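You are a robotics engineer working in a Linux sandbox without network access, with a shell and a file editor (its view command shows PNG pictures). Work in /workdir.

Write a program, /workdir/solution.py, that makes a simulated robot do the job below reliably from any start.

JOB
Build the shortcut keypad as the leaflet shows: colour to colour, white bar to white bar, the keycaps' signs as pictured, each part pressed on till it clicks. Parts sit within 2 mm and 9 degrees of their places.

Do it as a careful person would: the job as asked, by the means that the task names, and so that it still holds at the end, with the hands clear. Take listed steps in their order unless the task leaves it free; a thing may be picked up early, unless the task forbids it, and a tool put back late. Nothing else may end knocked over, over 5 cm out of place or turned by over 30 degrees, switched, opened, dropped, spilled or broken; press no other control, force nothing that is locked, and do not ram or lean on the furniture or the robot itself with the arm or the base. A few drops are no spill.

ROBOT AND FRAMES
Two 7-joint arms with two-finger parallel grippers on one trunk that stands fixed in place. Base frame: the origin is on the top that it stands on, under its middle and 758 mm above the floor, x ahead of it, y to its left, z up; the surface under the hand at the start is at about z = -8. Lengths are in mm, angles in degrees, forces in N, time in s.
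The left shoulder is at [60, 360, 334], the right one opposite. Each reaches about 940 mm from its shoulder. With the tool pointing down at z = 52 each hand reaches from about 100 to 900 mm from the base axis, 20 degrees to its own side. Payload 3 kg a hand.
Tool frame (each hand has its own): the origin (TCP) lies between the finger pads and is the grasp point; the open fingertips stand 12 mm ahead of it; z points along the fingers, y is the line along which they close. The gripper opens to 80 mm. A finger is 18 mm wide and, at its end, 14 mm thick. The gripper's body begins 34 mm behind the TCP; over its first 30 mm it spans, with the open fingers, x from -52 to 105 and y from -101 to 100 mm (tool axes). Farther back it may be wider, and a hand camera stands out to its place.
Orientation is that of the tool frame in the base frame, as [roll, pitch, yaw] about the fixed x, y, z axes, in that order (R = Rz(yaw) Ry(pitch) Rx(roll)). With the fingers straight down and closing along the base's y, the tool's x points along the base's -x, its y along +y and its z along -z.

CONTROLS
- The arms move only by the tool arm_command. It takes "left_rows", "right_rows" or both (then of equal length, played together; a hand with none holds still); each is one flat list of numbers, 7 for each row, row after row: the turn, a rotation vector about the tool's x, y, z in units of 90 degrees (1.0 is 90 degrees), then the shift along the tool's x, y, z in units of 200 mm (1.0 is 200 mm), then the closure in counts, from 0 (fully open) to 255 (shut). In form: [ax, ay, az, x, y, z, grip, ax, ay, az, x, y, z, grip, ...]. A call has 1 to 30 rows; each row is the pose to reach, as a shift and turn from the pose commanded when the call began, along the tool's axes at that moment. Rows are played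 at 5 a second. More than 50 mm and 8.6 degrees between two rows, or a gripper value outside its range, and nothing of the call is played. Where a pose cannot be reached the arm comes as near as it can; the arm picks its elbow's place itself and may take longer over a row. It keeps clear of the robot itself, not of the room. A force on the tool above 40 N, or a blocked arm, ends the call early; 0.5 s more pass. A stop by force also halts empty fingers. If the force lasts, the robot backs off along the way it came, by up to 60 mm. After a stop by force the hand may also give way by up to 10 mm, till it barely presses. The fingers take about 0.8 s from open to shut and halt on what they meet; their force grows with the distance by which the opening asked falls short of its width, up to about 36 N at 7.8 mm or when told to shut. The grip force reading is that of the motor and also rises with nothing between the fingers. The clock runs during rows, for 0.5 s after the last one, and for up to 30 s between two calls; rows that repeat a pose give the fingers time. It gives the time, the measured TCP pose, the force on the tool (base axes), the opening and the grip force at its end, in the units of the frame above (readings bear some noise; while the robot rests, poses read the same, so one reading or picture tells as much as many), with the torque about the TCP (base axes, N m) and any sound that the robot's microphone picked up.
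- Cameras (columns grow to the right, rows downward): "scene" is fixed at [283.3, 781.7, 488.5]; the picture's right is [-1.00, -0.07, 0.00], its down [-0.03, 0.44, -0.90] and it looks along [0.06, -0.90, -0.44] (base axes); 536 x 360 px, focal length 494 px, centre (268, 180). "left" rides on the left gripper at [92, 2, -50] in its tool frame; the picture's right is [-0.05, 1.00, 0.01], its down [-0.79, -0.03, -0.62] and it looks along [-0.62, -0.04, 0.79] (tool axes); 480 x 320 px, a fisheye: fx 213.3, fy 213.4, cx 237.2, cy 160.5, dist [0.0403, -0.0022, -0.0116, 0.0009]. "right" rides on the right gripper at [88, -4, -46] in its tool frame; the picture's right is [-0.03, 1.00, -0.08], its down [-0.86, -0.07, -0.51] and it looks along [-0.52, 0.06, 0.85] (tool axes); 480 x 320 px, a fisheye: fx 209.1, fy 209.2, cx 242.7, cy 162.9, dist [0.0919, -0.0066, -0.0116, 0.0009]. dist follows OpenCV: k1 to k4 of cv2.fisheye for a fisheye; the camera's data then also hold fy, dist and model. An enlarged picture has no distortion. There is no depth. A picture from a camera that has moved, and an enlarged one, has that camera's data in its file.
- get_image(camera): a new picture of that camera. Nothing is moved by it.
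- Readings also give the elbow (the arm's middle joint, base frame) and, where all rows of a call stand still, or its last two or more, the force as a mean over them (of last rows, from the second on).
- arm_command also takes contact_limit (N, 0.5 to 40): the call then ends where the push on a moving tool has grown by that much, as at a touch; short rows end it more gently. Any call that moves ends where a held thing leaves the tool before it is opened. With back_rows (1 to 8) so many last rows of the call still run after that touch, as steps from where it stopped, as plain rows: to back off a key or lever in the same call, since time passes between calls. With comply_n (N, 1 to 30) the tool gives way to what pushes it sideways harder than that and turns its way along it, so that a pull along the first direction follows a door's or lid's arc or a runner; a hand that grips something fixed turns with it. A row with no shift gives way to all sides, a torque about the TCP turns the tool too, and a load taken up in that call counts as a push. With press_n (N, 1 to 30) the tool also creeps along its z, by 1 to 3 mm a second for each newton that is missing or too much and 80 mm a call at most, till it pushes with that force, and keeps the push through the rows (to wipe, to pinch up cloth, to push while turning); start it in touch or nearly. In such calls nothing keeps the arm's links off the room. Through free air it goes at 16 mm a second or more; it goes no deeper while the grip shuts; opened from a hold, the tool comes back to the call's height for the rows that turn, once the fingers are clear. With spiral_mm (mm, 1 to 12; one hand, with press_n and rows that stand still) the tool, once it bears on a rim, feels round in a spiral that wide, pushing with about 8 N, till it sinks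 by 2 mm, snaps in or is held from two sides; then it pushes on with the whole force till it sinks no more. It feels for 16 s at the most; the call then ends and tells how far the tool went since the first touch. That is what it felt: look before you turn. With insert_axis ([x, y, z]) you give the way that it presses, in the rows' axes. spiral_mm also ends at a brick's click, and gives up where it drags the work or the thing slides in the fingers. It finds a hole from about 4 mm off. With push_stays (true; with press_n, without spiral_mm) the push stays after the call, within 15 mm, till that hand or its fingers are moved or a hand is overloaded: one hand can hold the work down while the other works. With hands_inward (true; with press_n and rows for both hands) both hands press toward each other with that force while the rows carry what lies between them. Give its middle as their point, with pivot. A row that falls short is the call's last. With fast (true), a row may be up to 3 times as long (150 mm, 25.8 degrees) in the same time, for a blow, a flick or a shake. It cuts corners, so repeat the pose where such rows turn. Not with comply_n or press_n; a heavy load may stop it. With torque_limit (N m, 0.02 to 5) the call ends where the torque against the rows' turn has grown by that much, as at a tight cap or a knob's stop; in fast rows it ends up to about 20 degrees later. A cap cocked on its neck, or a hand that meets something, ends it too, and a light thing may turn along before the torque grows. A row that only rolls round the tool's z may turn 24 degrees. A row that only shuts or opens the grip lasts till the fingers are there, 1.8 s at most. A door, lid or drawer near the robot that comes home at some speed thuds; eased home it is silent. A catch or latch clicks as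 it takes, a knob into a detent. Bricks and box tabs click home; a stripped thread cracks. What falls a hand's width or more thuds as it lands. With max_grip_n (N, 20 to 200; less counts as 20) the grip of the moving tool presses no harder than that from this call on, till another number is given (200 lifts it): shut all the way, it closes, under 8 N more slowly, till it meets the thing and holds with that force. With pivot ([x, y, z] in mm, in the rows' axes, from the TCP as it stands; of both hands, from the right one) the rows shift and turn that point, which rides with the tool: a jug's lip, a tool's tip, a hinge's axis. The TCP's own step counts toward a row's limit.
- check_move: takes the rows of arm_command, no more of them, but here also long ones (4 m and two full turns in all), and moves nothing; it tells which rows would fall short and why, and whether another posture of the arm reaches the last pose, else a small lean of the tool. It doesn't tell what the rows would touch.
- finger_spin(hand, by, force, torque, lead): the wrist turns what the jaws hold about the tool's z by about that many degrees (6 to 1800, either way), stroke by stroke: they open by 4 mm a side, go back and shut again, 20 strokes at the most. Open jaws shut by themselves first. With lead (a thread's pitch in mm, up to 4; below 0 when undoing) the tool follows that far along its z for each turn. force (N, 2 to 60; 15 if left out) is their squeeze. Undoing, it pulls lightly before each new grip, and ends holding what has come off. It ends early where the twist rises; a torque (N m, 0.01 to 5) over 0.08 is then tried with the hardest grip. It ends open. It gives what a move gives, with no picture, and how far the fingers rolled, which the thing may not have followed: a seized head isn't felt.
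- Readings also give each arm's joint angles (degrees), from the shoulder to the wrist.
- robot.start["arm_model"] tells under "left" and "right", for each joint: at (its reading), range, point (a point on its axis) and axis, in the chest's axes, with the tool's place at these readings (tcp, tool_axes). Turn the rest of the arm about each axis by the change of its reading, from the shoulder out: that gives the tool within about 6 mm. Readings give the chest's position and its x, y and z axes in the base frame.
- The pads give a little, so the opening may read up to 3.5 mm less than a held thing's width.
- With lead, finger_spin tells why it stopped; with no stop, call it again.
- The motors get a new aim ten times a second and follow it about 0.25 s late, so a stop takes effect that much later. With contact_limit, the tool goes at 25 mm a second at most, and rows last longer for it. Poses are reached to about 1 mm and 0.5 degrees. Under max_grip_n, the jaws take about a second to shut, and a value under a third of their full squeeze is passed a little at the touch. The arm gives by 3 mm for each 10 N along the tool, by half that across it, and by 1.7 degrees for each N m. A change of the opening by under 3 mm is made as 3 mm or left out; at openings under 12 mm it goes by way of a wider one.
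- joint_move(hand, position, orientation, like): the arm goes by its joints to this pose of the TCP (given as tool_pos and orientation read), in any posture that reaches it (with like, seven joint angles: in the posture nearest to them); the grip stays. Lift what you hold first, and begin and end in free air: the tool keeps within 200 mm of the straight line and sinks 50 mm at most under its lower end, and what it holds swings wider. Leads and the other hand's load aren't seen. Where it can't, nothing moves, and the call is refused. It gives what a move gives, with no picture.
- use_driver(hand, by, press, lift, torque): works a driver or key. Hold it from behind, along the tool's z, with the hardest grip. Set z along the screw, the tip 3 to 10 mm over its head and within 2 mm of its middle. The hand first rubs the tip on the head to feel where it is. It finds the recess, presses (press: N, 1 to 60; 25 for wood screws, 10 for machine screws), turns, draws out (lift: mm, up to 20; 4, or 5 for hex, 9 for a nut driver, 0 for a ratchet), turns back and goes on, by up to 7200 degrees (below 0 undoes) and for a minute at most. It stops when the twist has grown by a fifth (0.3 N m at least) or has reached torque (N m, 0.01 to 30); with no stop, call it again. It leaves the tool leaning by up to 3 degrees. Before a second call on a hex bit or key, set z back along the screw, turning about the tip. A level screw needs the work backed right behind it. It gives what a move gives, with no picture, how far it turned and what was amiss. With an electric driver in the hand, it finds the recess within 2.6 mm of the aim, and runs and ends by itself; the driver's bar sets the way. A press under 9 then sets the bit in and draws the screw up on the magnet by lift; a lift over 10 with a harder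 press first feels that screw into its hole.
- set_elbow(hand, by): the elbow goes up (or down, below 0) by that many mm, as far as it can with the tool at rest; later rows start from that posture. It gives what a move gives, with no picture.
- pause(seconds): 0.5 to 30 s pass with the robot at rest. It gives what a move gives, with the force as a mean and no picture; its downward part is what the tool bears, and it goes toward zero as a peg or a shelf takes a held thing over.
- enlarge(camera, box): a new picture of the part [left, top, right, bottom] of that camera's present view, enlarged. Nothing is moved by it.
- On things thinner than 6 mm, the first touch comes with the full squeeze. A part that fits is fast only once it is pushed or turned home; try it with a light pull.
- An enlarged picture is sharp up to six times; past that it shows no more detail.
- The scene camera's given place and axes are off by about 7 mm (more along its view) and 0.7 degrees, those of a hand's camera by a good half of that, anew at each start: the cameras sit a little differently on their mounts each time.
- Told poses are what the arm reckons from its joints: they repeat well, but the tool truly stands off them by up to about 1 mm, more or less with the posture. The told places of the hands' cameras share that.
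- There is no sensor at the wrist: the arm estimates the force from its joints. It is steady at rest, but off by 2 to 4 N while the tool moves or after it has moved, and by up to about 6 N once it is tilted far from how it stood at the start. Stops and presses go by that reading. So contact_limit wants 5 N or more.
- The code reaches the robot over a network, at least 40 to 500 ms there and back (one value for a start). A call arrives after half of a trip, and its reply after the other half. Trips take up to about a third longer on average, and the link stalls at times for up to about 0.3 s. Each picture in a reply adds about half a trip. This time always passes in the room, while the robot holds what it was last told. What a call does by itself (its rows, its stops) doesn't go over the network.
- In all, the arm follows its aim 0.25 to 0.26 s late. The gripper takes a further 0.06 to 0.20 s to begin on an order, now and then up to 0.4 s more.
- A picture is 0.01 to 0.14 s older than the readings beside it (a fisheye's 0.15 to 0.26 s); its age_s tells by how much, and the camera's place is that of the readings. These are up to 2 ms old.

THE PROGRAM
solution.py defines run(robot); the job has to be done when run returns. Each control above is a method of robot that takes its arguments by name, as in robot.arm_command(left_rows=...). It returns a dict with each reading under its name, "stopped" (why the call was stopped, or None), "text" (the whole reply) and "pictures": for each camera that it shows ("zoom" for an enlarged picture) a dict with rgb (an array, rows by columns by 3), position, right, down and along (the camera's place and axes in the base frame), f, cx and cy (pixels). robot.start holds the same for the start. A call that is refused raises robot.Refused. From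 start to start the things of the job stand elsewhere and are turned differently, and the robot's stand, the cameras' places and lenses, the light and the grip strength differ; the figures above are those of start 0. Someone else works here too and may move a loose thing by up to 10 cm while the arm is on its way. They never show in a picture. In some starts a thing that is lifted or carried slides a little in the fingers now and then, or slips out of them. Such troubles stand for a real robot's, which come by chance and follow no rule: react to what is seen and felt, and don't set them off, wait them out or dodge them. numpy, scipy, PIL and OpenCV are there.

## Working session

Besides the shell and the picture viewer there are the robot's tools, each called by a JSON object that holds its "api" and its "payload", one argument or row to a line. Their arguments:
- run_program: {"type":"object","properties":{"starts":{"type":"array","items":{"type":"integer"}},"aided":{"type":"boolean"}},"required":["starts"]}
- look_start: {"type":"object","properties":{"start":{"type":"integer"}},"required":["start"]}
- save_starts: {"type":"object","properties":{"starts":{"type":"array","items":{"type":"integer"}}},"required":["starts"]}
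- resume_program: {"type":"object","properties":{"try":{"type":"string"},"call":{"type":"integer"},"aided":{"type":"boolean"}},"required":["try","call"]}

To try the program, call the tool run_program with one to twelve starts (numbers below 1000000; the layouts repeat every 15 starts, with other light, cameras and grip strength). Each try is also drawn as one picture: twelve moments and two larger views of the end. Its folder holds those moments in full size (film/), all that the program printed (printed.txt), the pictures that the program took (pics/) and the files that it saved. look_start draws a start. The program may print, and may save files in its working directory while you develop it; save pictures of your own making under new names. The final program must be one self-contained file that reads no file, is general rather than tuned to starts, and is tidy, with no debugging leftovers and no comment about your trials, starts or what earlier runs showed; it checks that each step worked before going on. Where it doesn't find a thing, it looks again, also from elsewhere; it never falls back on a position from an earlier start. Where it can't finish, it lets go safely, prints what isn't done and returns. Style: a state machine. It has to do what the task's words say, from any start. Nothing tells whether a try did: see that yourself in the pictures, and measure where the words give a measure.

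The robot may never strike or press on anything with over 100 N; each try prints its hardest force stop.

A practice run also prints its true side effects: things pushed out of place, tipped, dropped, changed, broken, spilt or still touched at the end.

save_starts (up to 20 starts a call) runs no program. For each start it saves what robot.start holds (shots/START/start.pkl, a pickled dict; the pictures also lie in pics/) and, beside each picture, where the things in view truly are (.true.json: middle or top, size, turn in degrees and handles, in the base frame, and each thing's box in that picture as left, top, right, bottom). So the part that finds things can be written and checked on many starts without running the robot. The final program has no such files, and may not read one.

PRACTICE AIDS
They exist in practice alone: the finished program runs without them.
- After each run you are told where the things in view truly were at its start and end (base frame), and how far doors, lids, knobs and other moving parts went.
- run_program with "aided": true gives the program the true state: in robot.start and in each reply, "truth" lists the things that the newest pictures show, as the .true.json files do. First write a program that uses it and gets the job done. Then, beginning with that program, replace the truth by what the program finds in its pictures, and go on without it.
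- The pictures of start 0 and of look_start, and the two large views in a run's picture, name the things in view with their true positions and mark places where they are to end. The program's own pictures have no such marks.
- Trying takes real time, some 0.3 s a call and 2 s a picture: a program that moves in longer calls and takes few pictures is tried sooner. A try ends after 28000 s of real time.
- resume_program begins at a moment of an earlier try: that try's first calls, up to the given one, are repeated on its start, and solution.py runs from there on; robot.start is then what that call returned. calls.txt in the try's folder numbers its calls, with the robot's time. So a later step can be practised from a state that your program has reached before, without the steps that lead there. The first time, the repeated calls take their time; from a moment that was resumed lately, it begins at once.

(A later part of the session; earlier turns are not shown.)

```bash
cd /workdir && cat src/f_arm.py src/g_bench.py
```

```text
# ---------------------------------------------------------------- arms

DOWN = np.diag([-1.0, 1.0, -1.0, 1.0])
FINGERTIP = 12.0
WRIST = 207.0
STIFFNESS = 3.3


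def tool_pose(position, heading, tilt=0.0):
    """Fingers down, the camera looking toward heading; a tilt turns its look further down."""
    return upright(position, heading) @ frame(turn=(0, tilt, 0)) @ DOWN


class Trouble(Exception):
    """A step did not work out."""


class Linkage:
    """An arm's joints: where they put the tool, and which postures leave it free to move on."""

    SPARE = np.array([30, 20, 30, 7, 30, 15, 25])

    def __init__(self, model, chest):
        self.axes, self.points, self.zero = np.array(model["axis"]), np.add(model["point"], chest), np.array(model["at"])
        self.low, self.high = np.transpose(model["range"])
        self.tool = frame(np.add(model["tcp"], chest))
        self.tool[:3, :3] = np.transpose(model["tool_axes"])

    def place(self, joints):
        pose = np.eye(4)
        for axis, point, angle in zip(self.axes, self.points, joints - self.zero):
            pose = pose @ frame(point, axis * angle) @ frame(-point)
        return pose @ self.tool

    def cramps(self, joints):
        """How near each joint is to its end, how far the upper arm is wound round and how far it leans aside."""
        nearness = np.maximum(1 - np.minimum(joints - self.low, self.high - joints) / self.SPARE, 0)
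        return np.r_[3 * nearness ** 2, joints[2] / 70, joints[1] * np.sin(np.radians(joints[2])) / 20]

    def eased(self, tool, seed, pull):
        """The easiest posture for this pose of the tool; the stronger the pull, the nearer it stays to the seed."""
        def misfit(joints):
            error = inv(tool) @ self.place(joints)
            return np.r_[error[:3, 3] / 2, turn_of(error), self.cramps(joints), pull * (joints - seed)]

        return least_squares(misfit, seed, max_nfev=30).x

    def easier(self, joints, free):
        """A clearly easier posture for the same pose, if there is one on whose way the tool sways only where it is free."""
        tool, cramp = self.place(joints), norm(self.cramps(joints))
        if cramp < 0.6:
            return None
        outward = self.axes[0, 2] * bearing(tool[:3, 3] - self.points[0])
        postures = [self.eased(tool, np.r_[outward, 10, 0, 150, side, 30, joints[6]], 0) for side in (-30, 30)]
        postures += [self.eased(tool, joints, pull) for pull in (0.004, 0.012, 0.03, 0.06)]
        postures = [posture for posture in postures if norm(self.cramps(posture)) < cramp - 0.3]
        postures.sort(key=lambda posture: norm(self.cramps(posture)) + norm(posture - joints) / 500)
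        return next((posture for posture in postures if all(free(self.place(way)) for way in np.linspace(joints, posture, 7))), None)


class Arm:
    def __init__(self, robot, side):
        self.robot, self.side = robot, side
        self.reading = robot.start
        self.linkage = Linkage(robot.start["arm_model"][side], robot.start["chest position"])
        self.root = self.linkage.points[0]
        self.shoulder = self.root[:2]
        self.wrist_sense = np.sign(self.linkage.axes[6, 2])
        self.easy_heading = (self.linkage.low[6] + self.linkage.high[6]) / 2 * self.wrist_sense
        self.lens = robot.start["pictures"][side]
        self.mount = Mount(inv(self.pose) @ camera_pose(self.lens))
        self.opening = self.gap
        self.clicked = self.holding = False

    @property
    def pose(self):
        pose = frame(self.reading[self.side + "_tool_pos"])
        pose[:3, :3] = Rotation.from_euler("xyz", self.reading[self.side + "_orientation"], degrees=True).as_matrix()
        return pose

    @property
    def gap(self):
        return self.reading[self.side + "_finger_gap"]

    @property
    def joints(self):
        return np.array(self.reading[self.side + "_joint angles"], float)

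    @property
    def cramped(self):
        return norm(self.linkage.cramps(self.joints)) > 1.3

    @property
    def force(self):
        return np.array(self.reading[self.side + "_wrist_force"])

    def radius(self, point):
        return norm(point[..., :2] - self.shoulder, axis=-1)

    def handy(self, point):
        """The nearest place (x, y) over which the hand can rise and turn freely."""
        return self.shoulder + unit(point[:2] - self.shoulder) * np.clip(self.radius(point), 350, 600)

    def slack(self, tool):
        """By how much (mm) this pose lies within reach, neither too near the shoulder nor too far from it."""
        x, y, z = apply(inv(tool), self.root) + (0, 0, WRIST)
        return min(norm((x, y, z * (2.2 if z < 0 else 1.5))) - 280, 660 - np.hypot(np.hypot(x, y) - 88, z))

    def twist(self, pose):
        """How far the wrist is turned from the middle of its range at this pose."""
        return wrap(yaw_of(pose @ DOWN) - bearing(pose[:2, 3] - self.shoulder) - self.easy_heading)

    def path(self, *stations, step=35.0, turn=8.0):
        """Poses from here through the stations, within the wrist's range and clear of the arm's own foot."""
        twist = self.joints[6] * self.wrist_sense - self.easy_heading
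        ends, poses = [], []
        for pose in (self.pose,) + stations:
            change = wrap(self.twist(pose) - twist)
            twist = self.twist(pose) if ends and abs(change) > 20 else twist + change
            heading = bearing(pose[:2, 3] - self.shoulder) + self.easy_heading + twist
            ends.append(np.r_[pose[:3, 3], heading, turn_of(upright((0, 0, 0), -heading) @ pose @ DOWN)])
        for start, end in zip(ends, ends[1:]):
            span = end - start
            count = int(max(norm(span[:3]) / step, norm(span[3:]) / turn)) + 1
            closest = min(self.radius(start), self.radius(end), 300)
            for now in start + np.outer(np.arange(1, count + 1) / count, span):
                now[:2] = self.shoulder + unit(now[:2] - self.shoulder) * max(self.radius(now), closest)
                poses.append(upright(now[:3], now[3]) @ frame(turn=now[4:]) @ DOWN)
        return poses

    def rows(self, poses):
        back, closure = inv(self.pose), round(255 * (1 - np.clip(self.opening, 0, 80) / 80))
        numbers, last = [], np.zeros(3)
        for step in back @ np.array(poses):
            turn = turn_of(step)
            last = min(turn, turn - 360 * unit(turn), key=lambda either: norm(either - last))
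            numbers += [float(v) for v in (*last / 90, *step[:3, 3] / 200, closure)]
        return {self.side + "_rows": numbers}

    def note(self, reading):
        self.reading = reading
        self.clicked |= any(word in str(reading.get("heard")) for word in ("snap", "click"))
        self.holding &= self.gap > self.opening + 0.5 and "left the tool" not in str(reading["stopped"])

    def play(self, poses, **options):
        """Plays the poses as rows; gives the reason if they were stopped."""
        for first in range(0, len(poses) - 1, 29):
            self.note(self.robot.arm_command(**self.rows(poses[first:first + 30]), **options))
            if self.reading["stopped"]:
                break
        return self.reading["stopped"]

    def reaches(self, *stations):
        """Whether the arm can pass through these poses from where it is."""
        poses = self.path(*stations)
        try:
            return "short" not in self.robot.check_move(**self.rows(poses[::-(len(poses) // 30 + 1)][::-1]))["text"]
        except self.robot.Refused:
            return False

    def go(self, *stations, step=35.0, slack=4):
        """Moves through free air by way of these poses and settles at the last, within slack mm and degrees."""
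        goal = stations[-1]
        for way in (stations, (goal,)):
            stopped = self.play(self.path(*way, goal, step=step))
            if stopped:
                raise Trouble(stopped)
            if alike(self.pose, goal, slack, slack):
                return
            if not alike(self.pose, goal, 20, 10):
                break
        raise Trouble("the arm fell short of its pose")

    def relax(self, free=lambda tool: True):
        """Eases the posture with the tool in place, as rows wind the arm up and stall at the ends of its joints."""
        for _ in range(4):
            before = self.joints
            offset = self.pose @ inv(self.linkage.place(before))
            like = self.linkage.easier(before, lambda tool: free(offset @ tool))
            if like is None:
                break
            with suppress(self.robot.Refused):
                self.note(self.robot.joint_move(hand=self.side, position=self.reading[self.side + "_tool_pos"],
                                                orientation=self.reading[self.side + "_orientation"], like=like.tolist()))
            if norm(self.joints - like) > norm(before - like) / 2:
                break

    def centre(self, goal, tolerance):
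        """Brings the tool right over the goal by little hops, as the motors ignore smaller moves."""
        for _ in range(3):
            if norm((self.pose - goal)[:2, 3]) < tolerance:
                break
            over = at_height(goal, self.pose[2, 3])
            self.go(raised(over, 2), over)

    def rise(self, by, step=None, give=False, **options):
        """Goes up (or down) in short rows, giving way to a push from the side if told so; gives the reason of a stop."""
        aside = 0.1 * max(norm(self.force[:2]) - 3, 0) * unit(self.force[:2]) * give
        end = frame((*aside, by)) @ self.pose
        return self.play(self.path(end, end, step=step or max(1.0, abs(by) / 8)), **options)

    def feel(self):
        """Feels round for the way in, and pushes in lightly."""
        self.play([self.pose] * 6, press_n=12, spiral_mm=2, insert_axis=[float(v) for v in -self.pose[2, :3]])

    def press(self, force, lowest):
        """Pushes straight down, harder by steps, till something clicks or this force or height is reached."""
        for _ in range(11):
            missing = force - self.force[2]
            if self.clicked or missing < 2 or self.pose[2, 3] < lowest:
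                break
            if self.rise(-np.clip(missing, 4, 7) / STIFFNESS, give=True):
                break

    def ease(self):
        """Takes the push off."""
        for _ in range(3):
            if self.force[2] > 5:
                self.rise((self.force[2] - 1) / STIFFNESS)

    def open(self, opening):
        self.opening, self.holding = opening, False
        self.play([self.pose] * 2)

    def grip(self, width):
        """Closes no further than a firm hold takes, so that nothing is squeezed out of the fingers."""
        self.open(0.79 * width)
        self.holding = self.opening + 0.8 < self.gap < width + 2

    def look(self, points):
        """An enlarged picture that shows these points."""
        local = apply(inv(self.pose @ self.mount.true), points)
        local[:, 2] = np.maximum(local[:, 2], 0.5 * norm(local[:, :2], axis=1))
        lens, size = self.lens, np.array(self.lens["rgb"].shape[1::-1])
        matrix = np.array([[lens["f"], 0, lens["cx"]], [0, lens["fy"], lens["cy"]], [0, 0, 1]])
        pixels = cv2.fisheye.projectPoints(local[None], np.zeros(3), np.zeros(3), matrix,
                                           np.array(lens["dist"], float))[0][0]
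        low = np.clip(pixels.min(0), 0, size - 40)
        high = np.clip(pixels.max(0), low + 40, size)
        reply = self.robot.enlarge(camera=self.side, box=[int(v) for v in (*low, *high)])
        return View(reply["pictures"]["zoom"], self.mount, self.gap)

    def aimed(self, target, distance, heading, tilt):
        """The tool pose at which the camera looks at the target from this distance."""
        camera = tool_pose((0, 0, 0), heading, tilt) @ self.mount.true
        return tool_pose(target - camera[:3, 3] - distance * camera[:3, 2], heading, tilt)

    def park(self):
        """Goes high over the shoulder, out of the other arm's way."""
        parked = tool_pose((self.shoulder[0] + 150, self.shoulder[1], 700), 0)
        if not alike(self.pose, parked, 60, 60):
            high = tool_pose((*self.handy(self.pose[:3, 3]), 520), yaw_of(self.pose @ DOWN))
            for station in (high, parked):
                self.go(station, slack=100)
                self.relax()


# ---------------------------------------------------------------- what is known of the desk

SURE, CLEAR = 0.5, 0.75
STANDING = (5, 5, 3, 0.1, 0.1, 10)
LOOSE = (5, 5, 5, 3, 3, 5)
LYING = (4, 4, 4, 10, 10, 10)


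def best(fits):
    return max(fits, key=lambda fit: fit[1])


class Bench:
    def __init__(self):
        self.case = Thing("case", case_shape())
        self.parts = leaflet_steps()
        self.size = 1.0
        self.level = 15.0
        self.touched = False
        self.room = np.zeros((0, 3))
        self.decoys = []
        self.paints = {colour: chroma_of(colour) for colour in SOCKETS}

    def points(self, pose, nominal):
        return apply(pose, np.multiply(nominal, self.size))

    def centre(self, thing):
        return self.points(thing.pose, thing.middle)

    def seat(self, part):
        return self.case.pose @ frame(part.seat * self.size)

    def floors(self):
        return self.level + self.size * np.array(FLOORS)

    def underside(self, part, pose):
        return self.points(pose, part.shape.corners)[:, 2].min() - part.shape.corners[:, 2].min()

    def laid(self, part, attitude, place):
        """The pose in which the part, turned as the attitude is, rests with its middle over the place."""
        x, y, _ = self.points(attitude, part.middle)
        return frame(np.subtract(place, (x, y, self.underside(part, attitude)))) @ attitude

    def hub(self):
        """The middle of the work."""
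        places = np.array([self.centre(thing) for thing in self.parts + [self.case]])
        return (places.min(0) + places.max(0)) / 2

    def place_case(self, pose):
        self.case.pose, self.case.found = upright(pose[:3, 3], yaw_of(pose)), True
        for part in self.parts:
            if part.seated:
                part.pose = self.seat(part)

    def seen(self, view, pose):
        return inv(view.camera) @ pose @ scaled(self.size)

    def blockers(self, view, thing):
        """The fingers and the other parts in the view."""
        others = [part for part in self.parts if part.found and part is not thing
                  and view.shows(view.project(self.centre(part)), -250)]
        return [(finger_shape(view.gap), inv(view.mount.true))] + [(p.shape, self.seen(view, p.pose)) for p in others]

    def settle(self, view, thing, guess, spread, reaches=(1.2, 0.7, 0.4, 0.4)):
        """The pose near the guess that fits the view, and how well (0 to 1)."""
        spread = np.array(spread, float)
        if thing is not self.case and thing.round:
            spread[5] = 0.01
        x, (agreement,) = refine([(view, thing.shape, self.blockers(view, thing))],
                                 lambda x: [self.seen(view, guess @ frame(x[:3], x[3:]))], np.zeros(6), spread, reaches)
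        return guess @ frame(x[:3], x[3:]), agreement

    def find(self, view, thing, guesses, reach, spread, tries=1, grain=0.7):
        """Like settle, for the best of many guesses that may be up to reach mm off; a tie goes to the first guess."""
        ranked = search(view, thing.shape, [self.seen(view, guess) for guess in guesses], reach, grain,
                        self.blockers(view, thing))
        starts = []
        for _, index, shift in ranked:
            if len(starts) < tries and not any(alike(guesses[index], start, np.inf, 40) for start in starts):
                middle = self.points(guesses[index], thing.shape.table[:, :3].mean(0))
                starts.append(frame(view.on_level(view.project(middle) + shift, middle[2]) - middle) @ guesses[index])
        fits = [self.settle(view, thing, start, spread, (1.7 * grain, grain, 0.5, 0.4)) for start in starts]
        fits.append(self.settle(view, thing, guesses[0], spread, (0.7, 0.5, 0.4)))
        return max(fits, key=lambda fit: fit[1] + 0.04 * alike(fit[0], guesses[0], np.inf, 20))

    def levelled(self, view, thing, pose, by):
        """The pose moved along the line of sight till it is higher by this much."""
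        middle = self.points(pose, thing.shape.table[:, :3].mean(0))
        sight = middle - view.camera[:3, 3]
        return frame(sight * by / sight[2]) @ pose

    def fathom(self, view, part, pose, spread):
        """Settles the part from several distances, which its outline tells least; a knob, whose rims lie close, also from aside."""
        starts = [self.levelled(view, part, pose, by) for by in (0, -0.8, 0.8, -1.8, 1.8)]
        starts += [frame(aside) @ pose for aside in disc(0.9, 0, sides=6) if part.round]
        return best(self.settle(view, part, start, spread, (0.8, 0.6, 0.4, 0.4)) for start in starts)

    def find_loose(self, view, part, last, reach, floors=(), may_lie=True):
        """The part near its last pose, at that height or on one of the floors: standing, unless it fits far better lying."""
        x, y, _ = self.points(last, part.middle)
        turns = range(0, part.period, part.period if part.round else 7)
        ways = [([upright((0, 0, 0), yaw_of(last) + wrap(turn, part.period)) for turn in turns], STANDING, 4, 0)]
        ways += [([last] + part.lying, LYING, 10, 0.1)] * may_lie
        fits = [(last, 0)]
        for (attitudes, spread, tries, handicap), z in itertools.product(ways, (self.underside(part, last), *floors)):
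            if best(fits)[1] < CLEAR:
                guesses = [self.laid(part, attitude, (x, y, z)) for attitude in attitudes]
                pose, agreement = self.find(view, part, guesses, reach, spread, tries)
                if agreement > 0.6 * SURE:
                    pose, agreement = self.fathom(view, part, pose, spread)
                fits.append((pose, agreement - handicap))
        pose, agreement = best(fits)
        error = min(self.floors() - self.underside(part, pose), key=abs)
        pose = self.levelled(view, part, pose, error * (abs(error) < 1.8))
        if tilt_of(pose) < TIPPED:
            return upright(pose[:3, 3], yaw_of(pose)), agreement
        rolls = range(0, 360, 180 if part.kind == "display" else 90)
        return min((spun(pose, roll) for roll in rolls), key=lambda same: norm(turn_of(inv(last) @ same))), agreement

    def find_held(self, view, part, held):
        """The part in the fingers, in which it may have slid and swung from its pose held."""
        fits = [self.settle(view, part, view.tool @ held, LOOSE)]
        if fits[0][1] < CLEAR + 0.1:
            pads = frame((0, 0, FINGERTIP - 2))
            fits += [self.settle(view, part, view.tool @ pads @ frame((x, 0, z), (0, swing, 0)) @ inv(pads) @ held, LOOSE)
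                     for x in (-4, -2, 0, 2, 4) for z in (0, 2.5) for swing in (-18, -9, 0, 9, 18)]
        return self.fathom(view, part, best(fits)[0], LOOSE)

    def flaws(self, view, part, pose):
        """What it costs a fit that much of the part is out of sight, or that its hue is not that of its socket."""
        outline = Outline(view, part.shape, self.seen(view, pose), self.blockers(view, part))
        cost = 2 * max(0.6 - outline.in_sight, 0)
        if part.colour:
            chroma, wanted = outline.chroma(part.colour), self.paints[part.colour]
            cost += (norm(chroma - wanted * np.clip(chroma @ wanted / (wanted @ wanted), 0.4, 2)) / 0.6) ** 2
        return cost

    def give_up_place(self, part):
        part.found = False
        self.decoys.append(self.centre(part))

    def doubt(self, part, place):
        """What it costs a sighting to lie far from where the part should be, or where one has proved false."""
        return (norm((place - part.expected)[:2]) / 400) ** 2 + 0.15 * sum(norm((place - d)[:2]) < 12 for d in self.decoys)

    def share_out(self, parts, sightings):
        """Gives each of the parts a place of its own from the sightings, (part, merit, pose), where there is one."""
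        taken = [self.centre(other) for other in self.parts if other.found and other not in parts]
        places, merits, poses = [], np.zeros((len(parts), len(sightings))), {}
        for part, merit, pose in sorted(sightings, key=lambda sighting: sighting[1]):
            middle = self.points(pose, part.middle)
            if all(norm(middle - other) > 8 for other in taken):
                column = next((k for k, place in enumerate(places) if norm(middle - place) < 10), len(places))
                places[column:column + 1] = [middle]
                merits[parts.index(part), column], poses[part, column] = merit ** 2, pose
        columns = dict(zip(*linear_sum_assignment(-merits)))
        for row, part in enumerate(parts):
            part.found = (part, columns.get(row)) in poses
            part.pose = poses.get((part, columns.get(row)), part.pose)

    def find_case(self, view, guess, reach, yaws):
        """The case near a rough guess, whatever its distance."""
        sight = guess[:3, 3] - view.camera[:3, 3]
        guesses = [frame(sight * farther) @ spun(guess, yaw) for yaw in yaws for farther in np.linspace(-0.12, 0.12, 9)]
        pose, _ = self.find(view, self.case, guesses, reach, (20, 20, 20, 0.5, 0.5, 5), grain=1.2)
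        return self.settle(view, self.case, pose, (20, 20, 20, 1, 1, 5))

    def track_case(self, view, reach):
        """Updates the case, and with it the camera's height, from a close view; it is lost if it isn't within reach mm."""
        pose, agreement = self.find(view, self.case, [at_height(self.case.pose, self.level)], reach, (3, 3, 0.15, 0.02, 0.02, 2))
        if agreement < SURE:
            self.case.found = False
            raise Trouble("the case is not where it was")
        drift = 0.4 * np.clip(pose[2, 3] - self.level, -0.5, 0.5)
        view.mount.true = raised(view.mount.true, drift)
        self.place_case(raised(pose, -drift))

    def calibrate(self, mount, sightings):
        """Finds the camera's true mount and the case's pose and size from (view, the case in that camera's frame)."""
        views, guess, sample = [view for view, _ in sightings], self.case.pose, self.case.shape.table[::10, :3]
        spread = np.r_[4, 4, 4, 0.5, 0.5, 0.5, 15, 15, 15, 9, 5, [0.3, 0.3, 0.3, 0.05, 0.05, 0.05] * len(views)]

        def poses_of(x):
            case = guess @ upright(x[6:9], x[9]) @ scaled(1 + x[10] / 100)
            return [inv(view.tool @ frame(play[:3], play[3:]) @ mount.told @ frame(x[:3], x[3:6])) @ case
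                    for view, play in zip(views, x[11:].reshape(-1, 6))]

        def misfit(x):
            offsets = [view.pixels(apply(pose, sample)) - view.pixels(apply(sighted, sample))
                       for pose, (view, sighted) in zip(poses_of(x), sightings)]
            return np.r_[3 * np.ravel(offsets), x / spread]

        x = least_squares(misfit, np.zeros(len(spread)), x_scale=spread, max_nfev=20).x
        terms = [(view, self.case.shape, self.blockers(view, self.case)) for view in views]
        x, agreements = refine(terms, poses_of, x, spread, (0.6, 0.4))
        if min(agreements) < 0.8 * SURE or abs(x[11:]).max() > 1.5:
            raise Trouble("the views of the case disagree")
        mount.true, mount.calibrated = mount.told @ frame(x[:3], x[3:6]), True
        self.size = 1 + x[10] / 100
        self.place_case(guess @ upright(x[6:9], x[9]))
        outlines = [Outline(view, shape, pose, blockers) for (view, shape, blockers), pose in zip(terms, poses_of(x))]
        if self.touched:
            felt, self.level = self.level, self.case.pose[2, 3]
            self.correct_height(mount, felt - self.level)
        else:
            self.level = self.case.pose[2, 3]
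            self.paints = {colour: np.median([outline.chroma(colour) for outline in outlines], 0) for colour in SOCKETS}

    def correct_height(self, mount, error):
        mount.true = raised(mount.true, -error)
        self.level += error
        self.place_case(raised(self.case.pose, error))

    def stand_off(self, view, part, pose):
        """How far a part seen at this pose has yet to go into its seat; None if it hasn't entered it."""
        seat = self.seat(part)
        middle = self.points(pose, part.middle)
        sight, offset = unit(middle - view.camera[:3, 3]), middle - self.points(seat, part.middle)
        offset -= sight * np.clip(offset[:2] @ sight[:2] / (sight[:2] @ sight[:2]), -2.5, 2.5)
        turn = inv(seat) @ pose
        turned = max(tilt_of(turn), 0 if part.round else abs(wrap(yaw_of(turn), part.period)))
        return offset[2] if norm(offset[:2]) < 1.2 and turned < 8 and offset[2] < part.entry else None
```

```bash
cd /workdir && cat src/h_plan.py
```

```text
# ---------------------------------------------------------------- planning

# Boxes in the tool's frame around the gripper's body, the camera and the wrist.
HAND = np.array([[[-45, -102, -200], [32, 102, -34]], [[20, -22, -200], [120, 22, -38]], [[-60, -85, -400], [85, 85, -110]]])
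SKIRT = oblong(165, 204, -34, 37)
# How near the robot lets the tool come to its mast, by the angle between the mast and the tool's heading.
KEEP_OFF = np.array([[0, 35, 50, 70, 90, 110, 132, 152, 180], [83, 85, 103, 123, 131, 127, 104, 127, 137]])
HEADROOM = 25.0
LEAN, STEEPEST = 12.0, 49.0
ARM_CHANGE, UNSAFE = 6.0, 50.0

# grasp: the tool's pose in the part's frame. A plan ends on the seat, turned by yaw, or else at a resting place.
Plan = namedtuple("Plan", "cost arm part grasp yaw rest")
# A tool pose that has failed: those within the angle of it cost more from then on.
Mishap = namedtuple("Mishap", "arm tool angle cost")


def cheapest(plans):
    return min(plans, key=lambda plan: plan.cost)


def dearer(plan, by):
    return plan._replace(cost=plan.cost + by)


def clearance(tool, boxes, points):
    """The least distance of the points from boxes that ride on the tool; below zero inside."""
    local = apply(inv(tool), points)[:, None]
    beyond = np.maximum(boxes[:, 0] - local, local - boxes[:, 1])
    return (norm(beyond.clip(0), axis=2) + beyond.max(2).clip(max=0)).min(initial=99)


def lowest(tool):
    """The height of the hand's lowest point."""
    return apply(tool, np.vstack([oblong(18, 60, FINGERTIP), SKIRT]))[:, 2].min()


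def strain(radius):
    """What it costs an arm to work at this distance from its shoulder."""
    return (max(290 - radius, 0) / 50) ** 2 + (max(radius - 680, 0) / 40) ** 2


class Planner:
    def __init__(self, bench, arms):
        self.bench, self.arms = bench, arms
        self.mishaps = []
        self.tray = self.board_rim = np.zeros((0, 3))

    def width(self, part, grasp):
        return np.ptp(part.shape.corners @ grasp[:3, 1]) * self.bench.size + 2 * part.shape.table[:, 16].max()

    def finger_room(self, part, pose, grasp):
        """The opening for this grasp, and the room that it leaves between the fingers and other things."""
        bench, tool, shut = self.bench, pose @ grasp, self.width(part, grasp) / 2
        near = [other for other in bench.parts if other is not part and other.found and alike(other.pose, pose, 80, 180)]
        points = np.vstack([bench.points(other.pose, other.shape.table[:, :3]) for other in near]
                           + [bench.points(bench.case.pose, CASE_RIM), self.board_rim])
        points = points[points[:, 2] > apply(tool, oblong(18, 18, FINGERTIP))[:, 2].min()]
        for margin in (4.5, 3.2, 2.0):
            half = shut + margin
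            fingers = np.array([[[-9, shut, -60], [9, half + 14, 12]], [[-9, -half - 14, -60], [9, -shut, 12]],
                                [[-12, -half - 32, -60], [12, half + 32, -14]]])
            room = clearance(tool, fingers, points)
            if room > margin - 1:
                break
        return 2 * half, room

    def hand_room(self, tool):
        room = self.bench.room
        return clearance(tool, HAND, room[norm(room[:, :2] - tool[:2, 3], axis=1) < 260])

    def low_room(self, tool):
        """The room between the hand and the kit, which it only comes near when it leans far or reaches down to the desk."""
        bench = self.bench
        if apply(tool, SKIRT)[:, 2].min() > bench.level + HEADROOM + 2:
            return 99
        points = [bench.points(part.pose, part.shape.corners) for part in bench.parts if part.found]
        return clearance(tool, HAND, np.vstack(points + [bench.points(bench.case.pose, CASE_RIM), self.tray, self.board_rim]))

    def body_room(self, tool):
        """How far the hand is from where the robot stops it, at its mast and at the thicker feet of its arms."""
        posts = np.array([(0, 0)] + [arm.shoulder for arm in self.arms])
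        toward = posts - apply(tool, [(0, 0, -50), (0, 0, -150)])[:, None, :2]
        return (norm(toward, axis=2) - (0, 74, 74) - np.interp(abs(wrap(bearing(toward.T).T - yaw_of(tool @ DOWN))), *KEEP_OFF)).min()

    def reach_cost(self, arm, tool):
        """How awkward this pose of the tool, and the one over it, is for the arm."""
        slack = arm.slack(at_height(tool, self.bench.level + HEADROOM + 19))
        cost = sum((max(25 - margin, 0) / 14) ** 2 + 10 * (margin < 2) for margin in (slack, self.body_room(tool)))
        cost += 0.6 * (arm.twist(tool) / 150) ** 8 + max(1.5 * tool[2, 0], -4 * tool[2, 0])
        return cost + sum(m.cost for m in self.mishaps if m.arm is arm and alike(tool, m.tool, 12, m.angle))

    def cost(self, arm, part, pose, grasp):
        """How awkward it is to hold the part at this pose with this grasp."""
        tool = pose @ grasp
        cost = self.reach_cost(arm, tool)
        if cost > UNSAFE:
            return cost
        cost += (max(3 - self.finger_room(part, pose, grasp)[1], 0) / 1.5) ** 3
        room = min(self.hand_room(tool), 4 * self.low_room(tool))
        return cost + (max(30 - room, 0) / 14) ** 3 + UNSAFE * (room < 0)

    def grasps(self, part):
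        """Upright and leaning grasps. Pads flat on a keycap's slopes would shoot it out, so upright ones take its corners."""
        grasps = []
        for heading in range(0, 360, min(part.period, 90)):
            hold = upright((0, 0, part.hold * self.bench.size), heading)
            grasps += [hold @ tool_pose((0, 0, FINGERTIP), turn) for turn in ((-37, 37) if part.kind == "keycap" else (0,))]
            grasps += [hold @ tool_pose((way * part.tip, 0, 0), 0, way * LEAN) @ frame((way * 9, 0, -FINGERTIP)) for way in (1, -1)]
        return grasps

    def lying_grasps(self, part):
        """Grasps across a tipped part, with a corner of the pads round its middle and the fingertips over the floor."""
        bench = self.bench
        underside = bench.underside(part, part.pose)
        floor = underside + max(min(bench.floors() - underside, key=abs), 0)
        across = bearing(min(part.pose[:3, :2].T, key=lambda axis: abs(axis[2])))
        tools = [tool_pose(bench.centre(part), across + turn, lean) @ frame((4, 0, 3.5 - FINGERTIP))
                 for turn in range(0, 360, 90) for lean in (-LEAN, 0, 30)]
        return [inv(part.pose) @ raised(tool, max(floor + 1.2 - lowest(tool), 0)) for tool in tools]

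    def endings(self, arm, part, grasp):
        """(cost, yaw) of the best way to seat the part with this grasp."""
        seat, endings = self.bench.seat(part), []
        for yaw in range(0, 360, part.period):
            ahead = apply(inv(spun(seat, yaw) @ grasp), self.bench.points(self.bench.case.pose, (0, -20, 0)))
            blind = max(-ahead[0], 0) / 60
            endings.append((self.cost(arm, part, spun(seat, yaw), grasp) + blind ** 2, yaw))
        return min(endings)

    def free_spots(self, part):
        """Places among the parts' first ones that lie far from all others."""
        others = np.array([other.pose[:3, 3] for other in self.bench.parts if other is not part])
        room = np.minimum(cKDTree(others[:, :2]).query(self.tray[:, :2])[0], 50)
        room -= 0.05 * norm(self.tray - self.tray.mean(0), axis=1)
        spots = []
        for spot in self.tray[np.argsort(-room)]:
            if len(spots) < 5 and all(norm(spot - other) > 30 for other in spots):
                spots.append(spot)
        return spots

    def resting(self, arm, part, grasp, spots):
        """The best way to leave the part at one of the spots, as nearly upright as the hand can lean."""
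        axis, plans = inv(grasp)[:3, 2], []
        lean = np.clip(bearing((-axis[2], axis[0])), -LEAN, STEEPEST)
        for spot, heading in itertools.product(spots, range(0, 360, 45)):
            rest = self.bench.laid(part, tool_pose(spot, heading, lean) @ inv(grasp), spot)
            rest = raised(rest, max(spot[2] + 1 - lowest(rest @ grasp), 0))
            turn = abs(arm.twist(rest @ grasp) - arm.twist(part.pose @ grasp))
            plans.append(Plan(self.cost(arm, part, rest, grasp) + tilt_of(rest) / 8 + turn / 300, arm, part, grasp, None, rest))
        return cheapest(plans)

    def shifting(self, part, working, spots):
        """The best way to take the part, also a tipped one, to one of the spots."""
        plans = []
        for arm, grasp in itertools.product(self.arms, self.lying_grasps(part) if part.tipped else self.grasps(part)):
            plan = self.resting(arm, part, grasp, spots)
            plans.append(dearer(plan, self.cost(arm, part, part.pose, grasp) + ARM_CHANGE * (arm is not working)))
        return cheapest(plans)

    def lay_out_tray(self):
        """Notes the flat stretch on which the parts stand, but for the display's holder, and about where it ends."""
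        display, *places = [part.pose[:3, 3] for part in self.bench.parts if part.found or part.kind == "display"]
        z = np.median(places, axis=0)[2]
        places = np.array([place[:2] for place in places if abs(place[2] - z) < 8])
        grid = np.array(list(itertools.product(*(np.arange(a, b, 4.0) for a, b in zip(places.min(0), places.max(0))))))
        walls = ConvexHull(places).equations
        grid = grid[((grid @ walls[:, :2].T + walls[:, 2]).max(1) < -8) & (norm(grid - display[:2], axis=1) > 60)]
        self.tray = np.c_[grid, np.full(len(grid), z)]
        middle, (length, width), yaw = cv2.minAreaRect(np.float32(places))
        self.board_rim = apply(upright((*middle, z - 3), yaw), rim(oblong(length + 22, width + 22, 0)))

    def plans(self, part, working):
        """Ways to seat the part straight away, and ways to stand it somewhere handier first."""
        if part.tipped:
            return [], [self.shifting(part, working, self.free_spots(part))]
        options = [(arm, grasp) for arm in self.arms for grasp in self.grasps(part)]
        picks = [self.cost(arm, part, part.pose, grasp) + ARM_CHANGE * (arm is not working) for arm, grasp in options]
        endings = [self.endings(arm, part, grasp) for arm, grasp in options]
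        direct = [Plan(pick + cost, arm, part, grasp, yaw, None)
                  for (arm, grasp), pick, (cost, yaw) in zip(options, picks, endings)]
        if cheapest(direct).cost < min(picks) + min(endings)[0] + 3 and min(picks) < 6:
            return direct, []
        relays = []
        for spot, yaw in itertools.product(self.free_spots(part), range(0, part.period, 30)):
            rest = upright(spot, yaw)
            there = [self.cost(arm, part, rest, grasp) for arm, grasp in options]
            for (arm, grasp), pick, drop in zip(options, picks, there):
                onward = min(again + cost + ARM_CHANGE * (other is not arm)
                             for (other, _), again, (cost, _) in zip(options, there, endings))
                relays.append(Plan(3 + pick + drop + onward, arm, part, grasp, None, rest))
        return direct, relays

    def clearing(self, part, working):
        """Ways to move the part's nearest neighbour away, each with what the part then costs."""
        loose = [other for other in self.bench.parts if other is not part and other.found and not other.seated]
        other = min(loose, key=lambda other: norm(other.pose[:3, 3] - part.pose[:3, 3]), default=None)
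        if other is None or not alike(other.pose, part.pose, 45, 180):
            return []
        other.found = False
        onward = min(plan.cost for plans in self.plans(part, working) for plan in plans)
        other.found = True
        spots = [spot for spot in self.free_spots(other) if norm(spot - part.pose[:3, 3]) > 45]
        return [dearer(self.shifting(other, working, spots[:2]), 4 + onward)] if spots else []

    def best(self, part, working):
        direct, relays = self.plans(part, working)
        return cheapest(direct + relays + (self.clearing(part, working) if relays else []))

    def case_shift(self):
        """How far the case has to slide so that no seat lies too close to an arm's foot."""
        away = min((self.bench.seat(part)[:2, 3] - arm.shoulder for part in self.bench.parts for arm in self.arms), key=norm)
        return np.r_[unit(away) * max(176 - norm(away), 0), 0]

    def case_handle(self, arm):
        """The best way to take hold of the case: by a part that sits, or by a shaft in place of its knob."""
        bench = self.bench
        handles = [part for part in bench.parts if part.round or part.seated and part.kind != "keycap"]
        return cheapest(Plan(self.cost(arm, part, bench.seat(part), grasp), arm, part, grasp, 0, None)
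                        for part in handles for grasp in self.grasps(part))

    def route(self, arm, goal, floor):
        """Stations to the goal that keep the tool over the floor height and the hand off what stands about."""
        start = arm.pose
        enough, routes = min(22, self.hand_room(start), self.hand_room(goal)) - 2, []
        detours = [[]] + [[arm.handy(place)] for place in (self.bench.hub(), start[:3, 3], goal[:3, 3])]
        for extra, detour in itertools.product((0, 60, 140, 300), detours):
            up, over = (at_height(pose, max(pose[2, 3], floor + extra)) for pose in (start, goal))
            between = [frame((*(place - pose[:2, 3]), 0)) @ pose for place in detour for pose in (up, over)]
            stations = [up, up] * bool(up[2, 3] > start[2, 3] + 1) + between + [over, over, goal]
            room = min(self.hand_room(pose) for pose in arm.path(*stations))
            if room >= enough and arm.reaches(*stations):
                return stations
            if min(enough, 0) < room < enough:
                routes.append((room, stations))
        return next((stations for _, stations in sorted(routes, key=lambda r: -r[0]) if arm.reaches(*stations)), None)
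```

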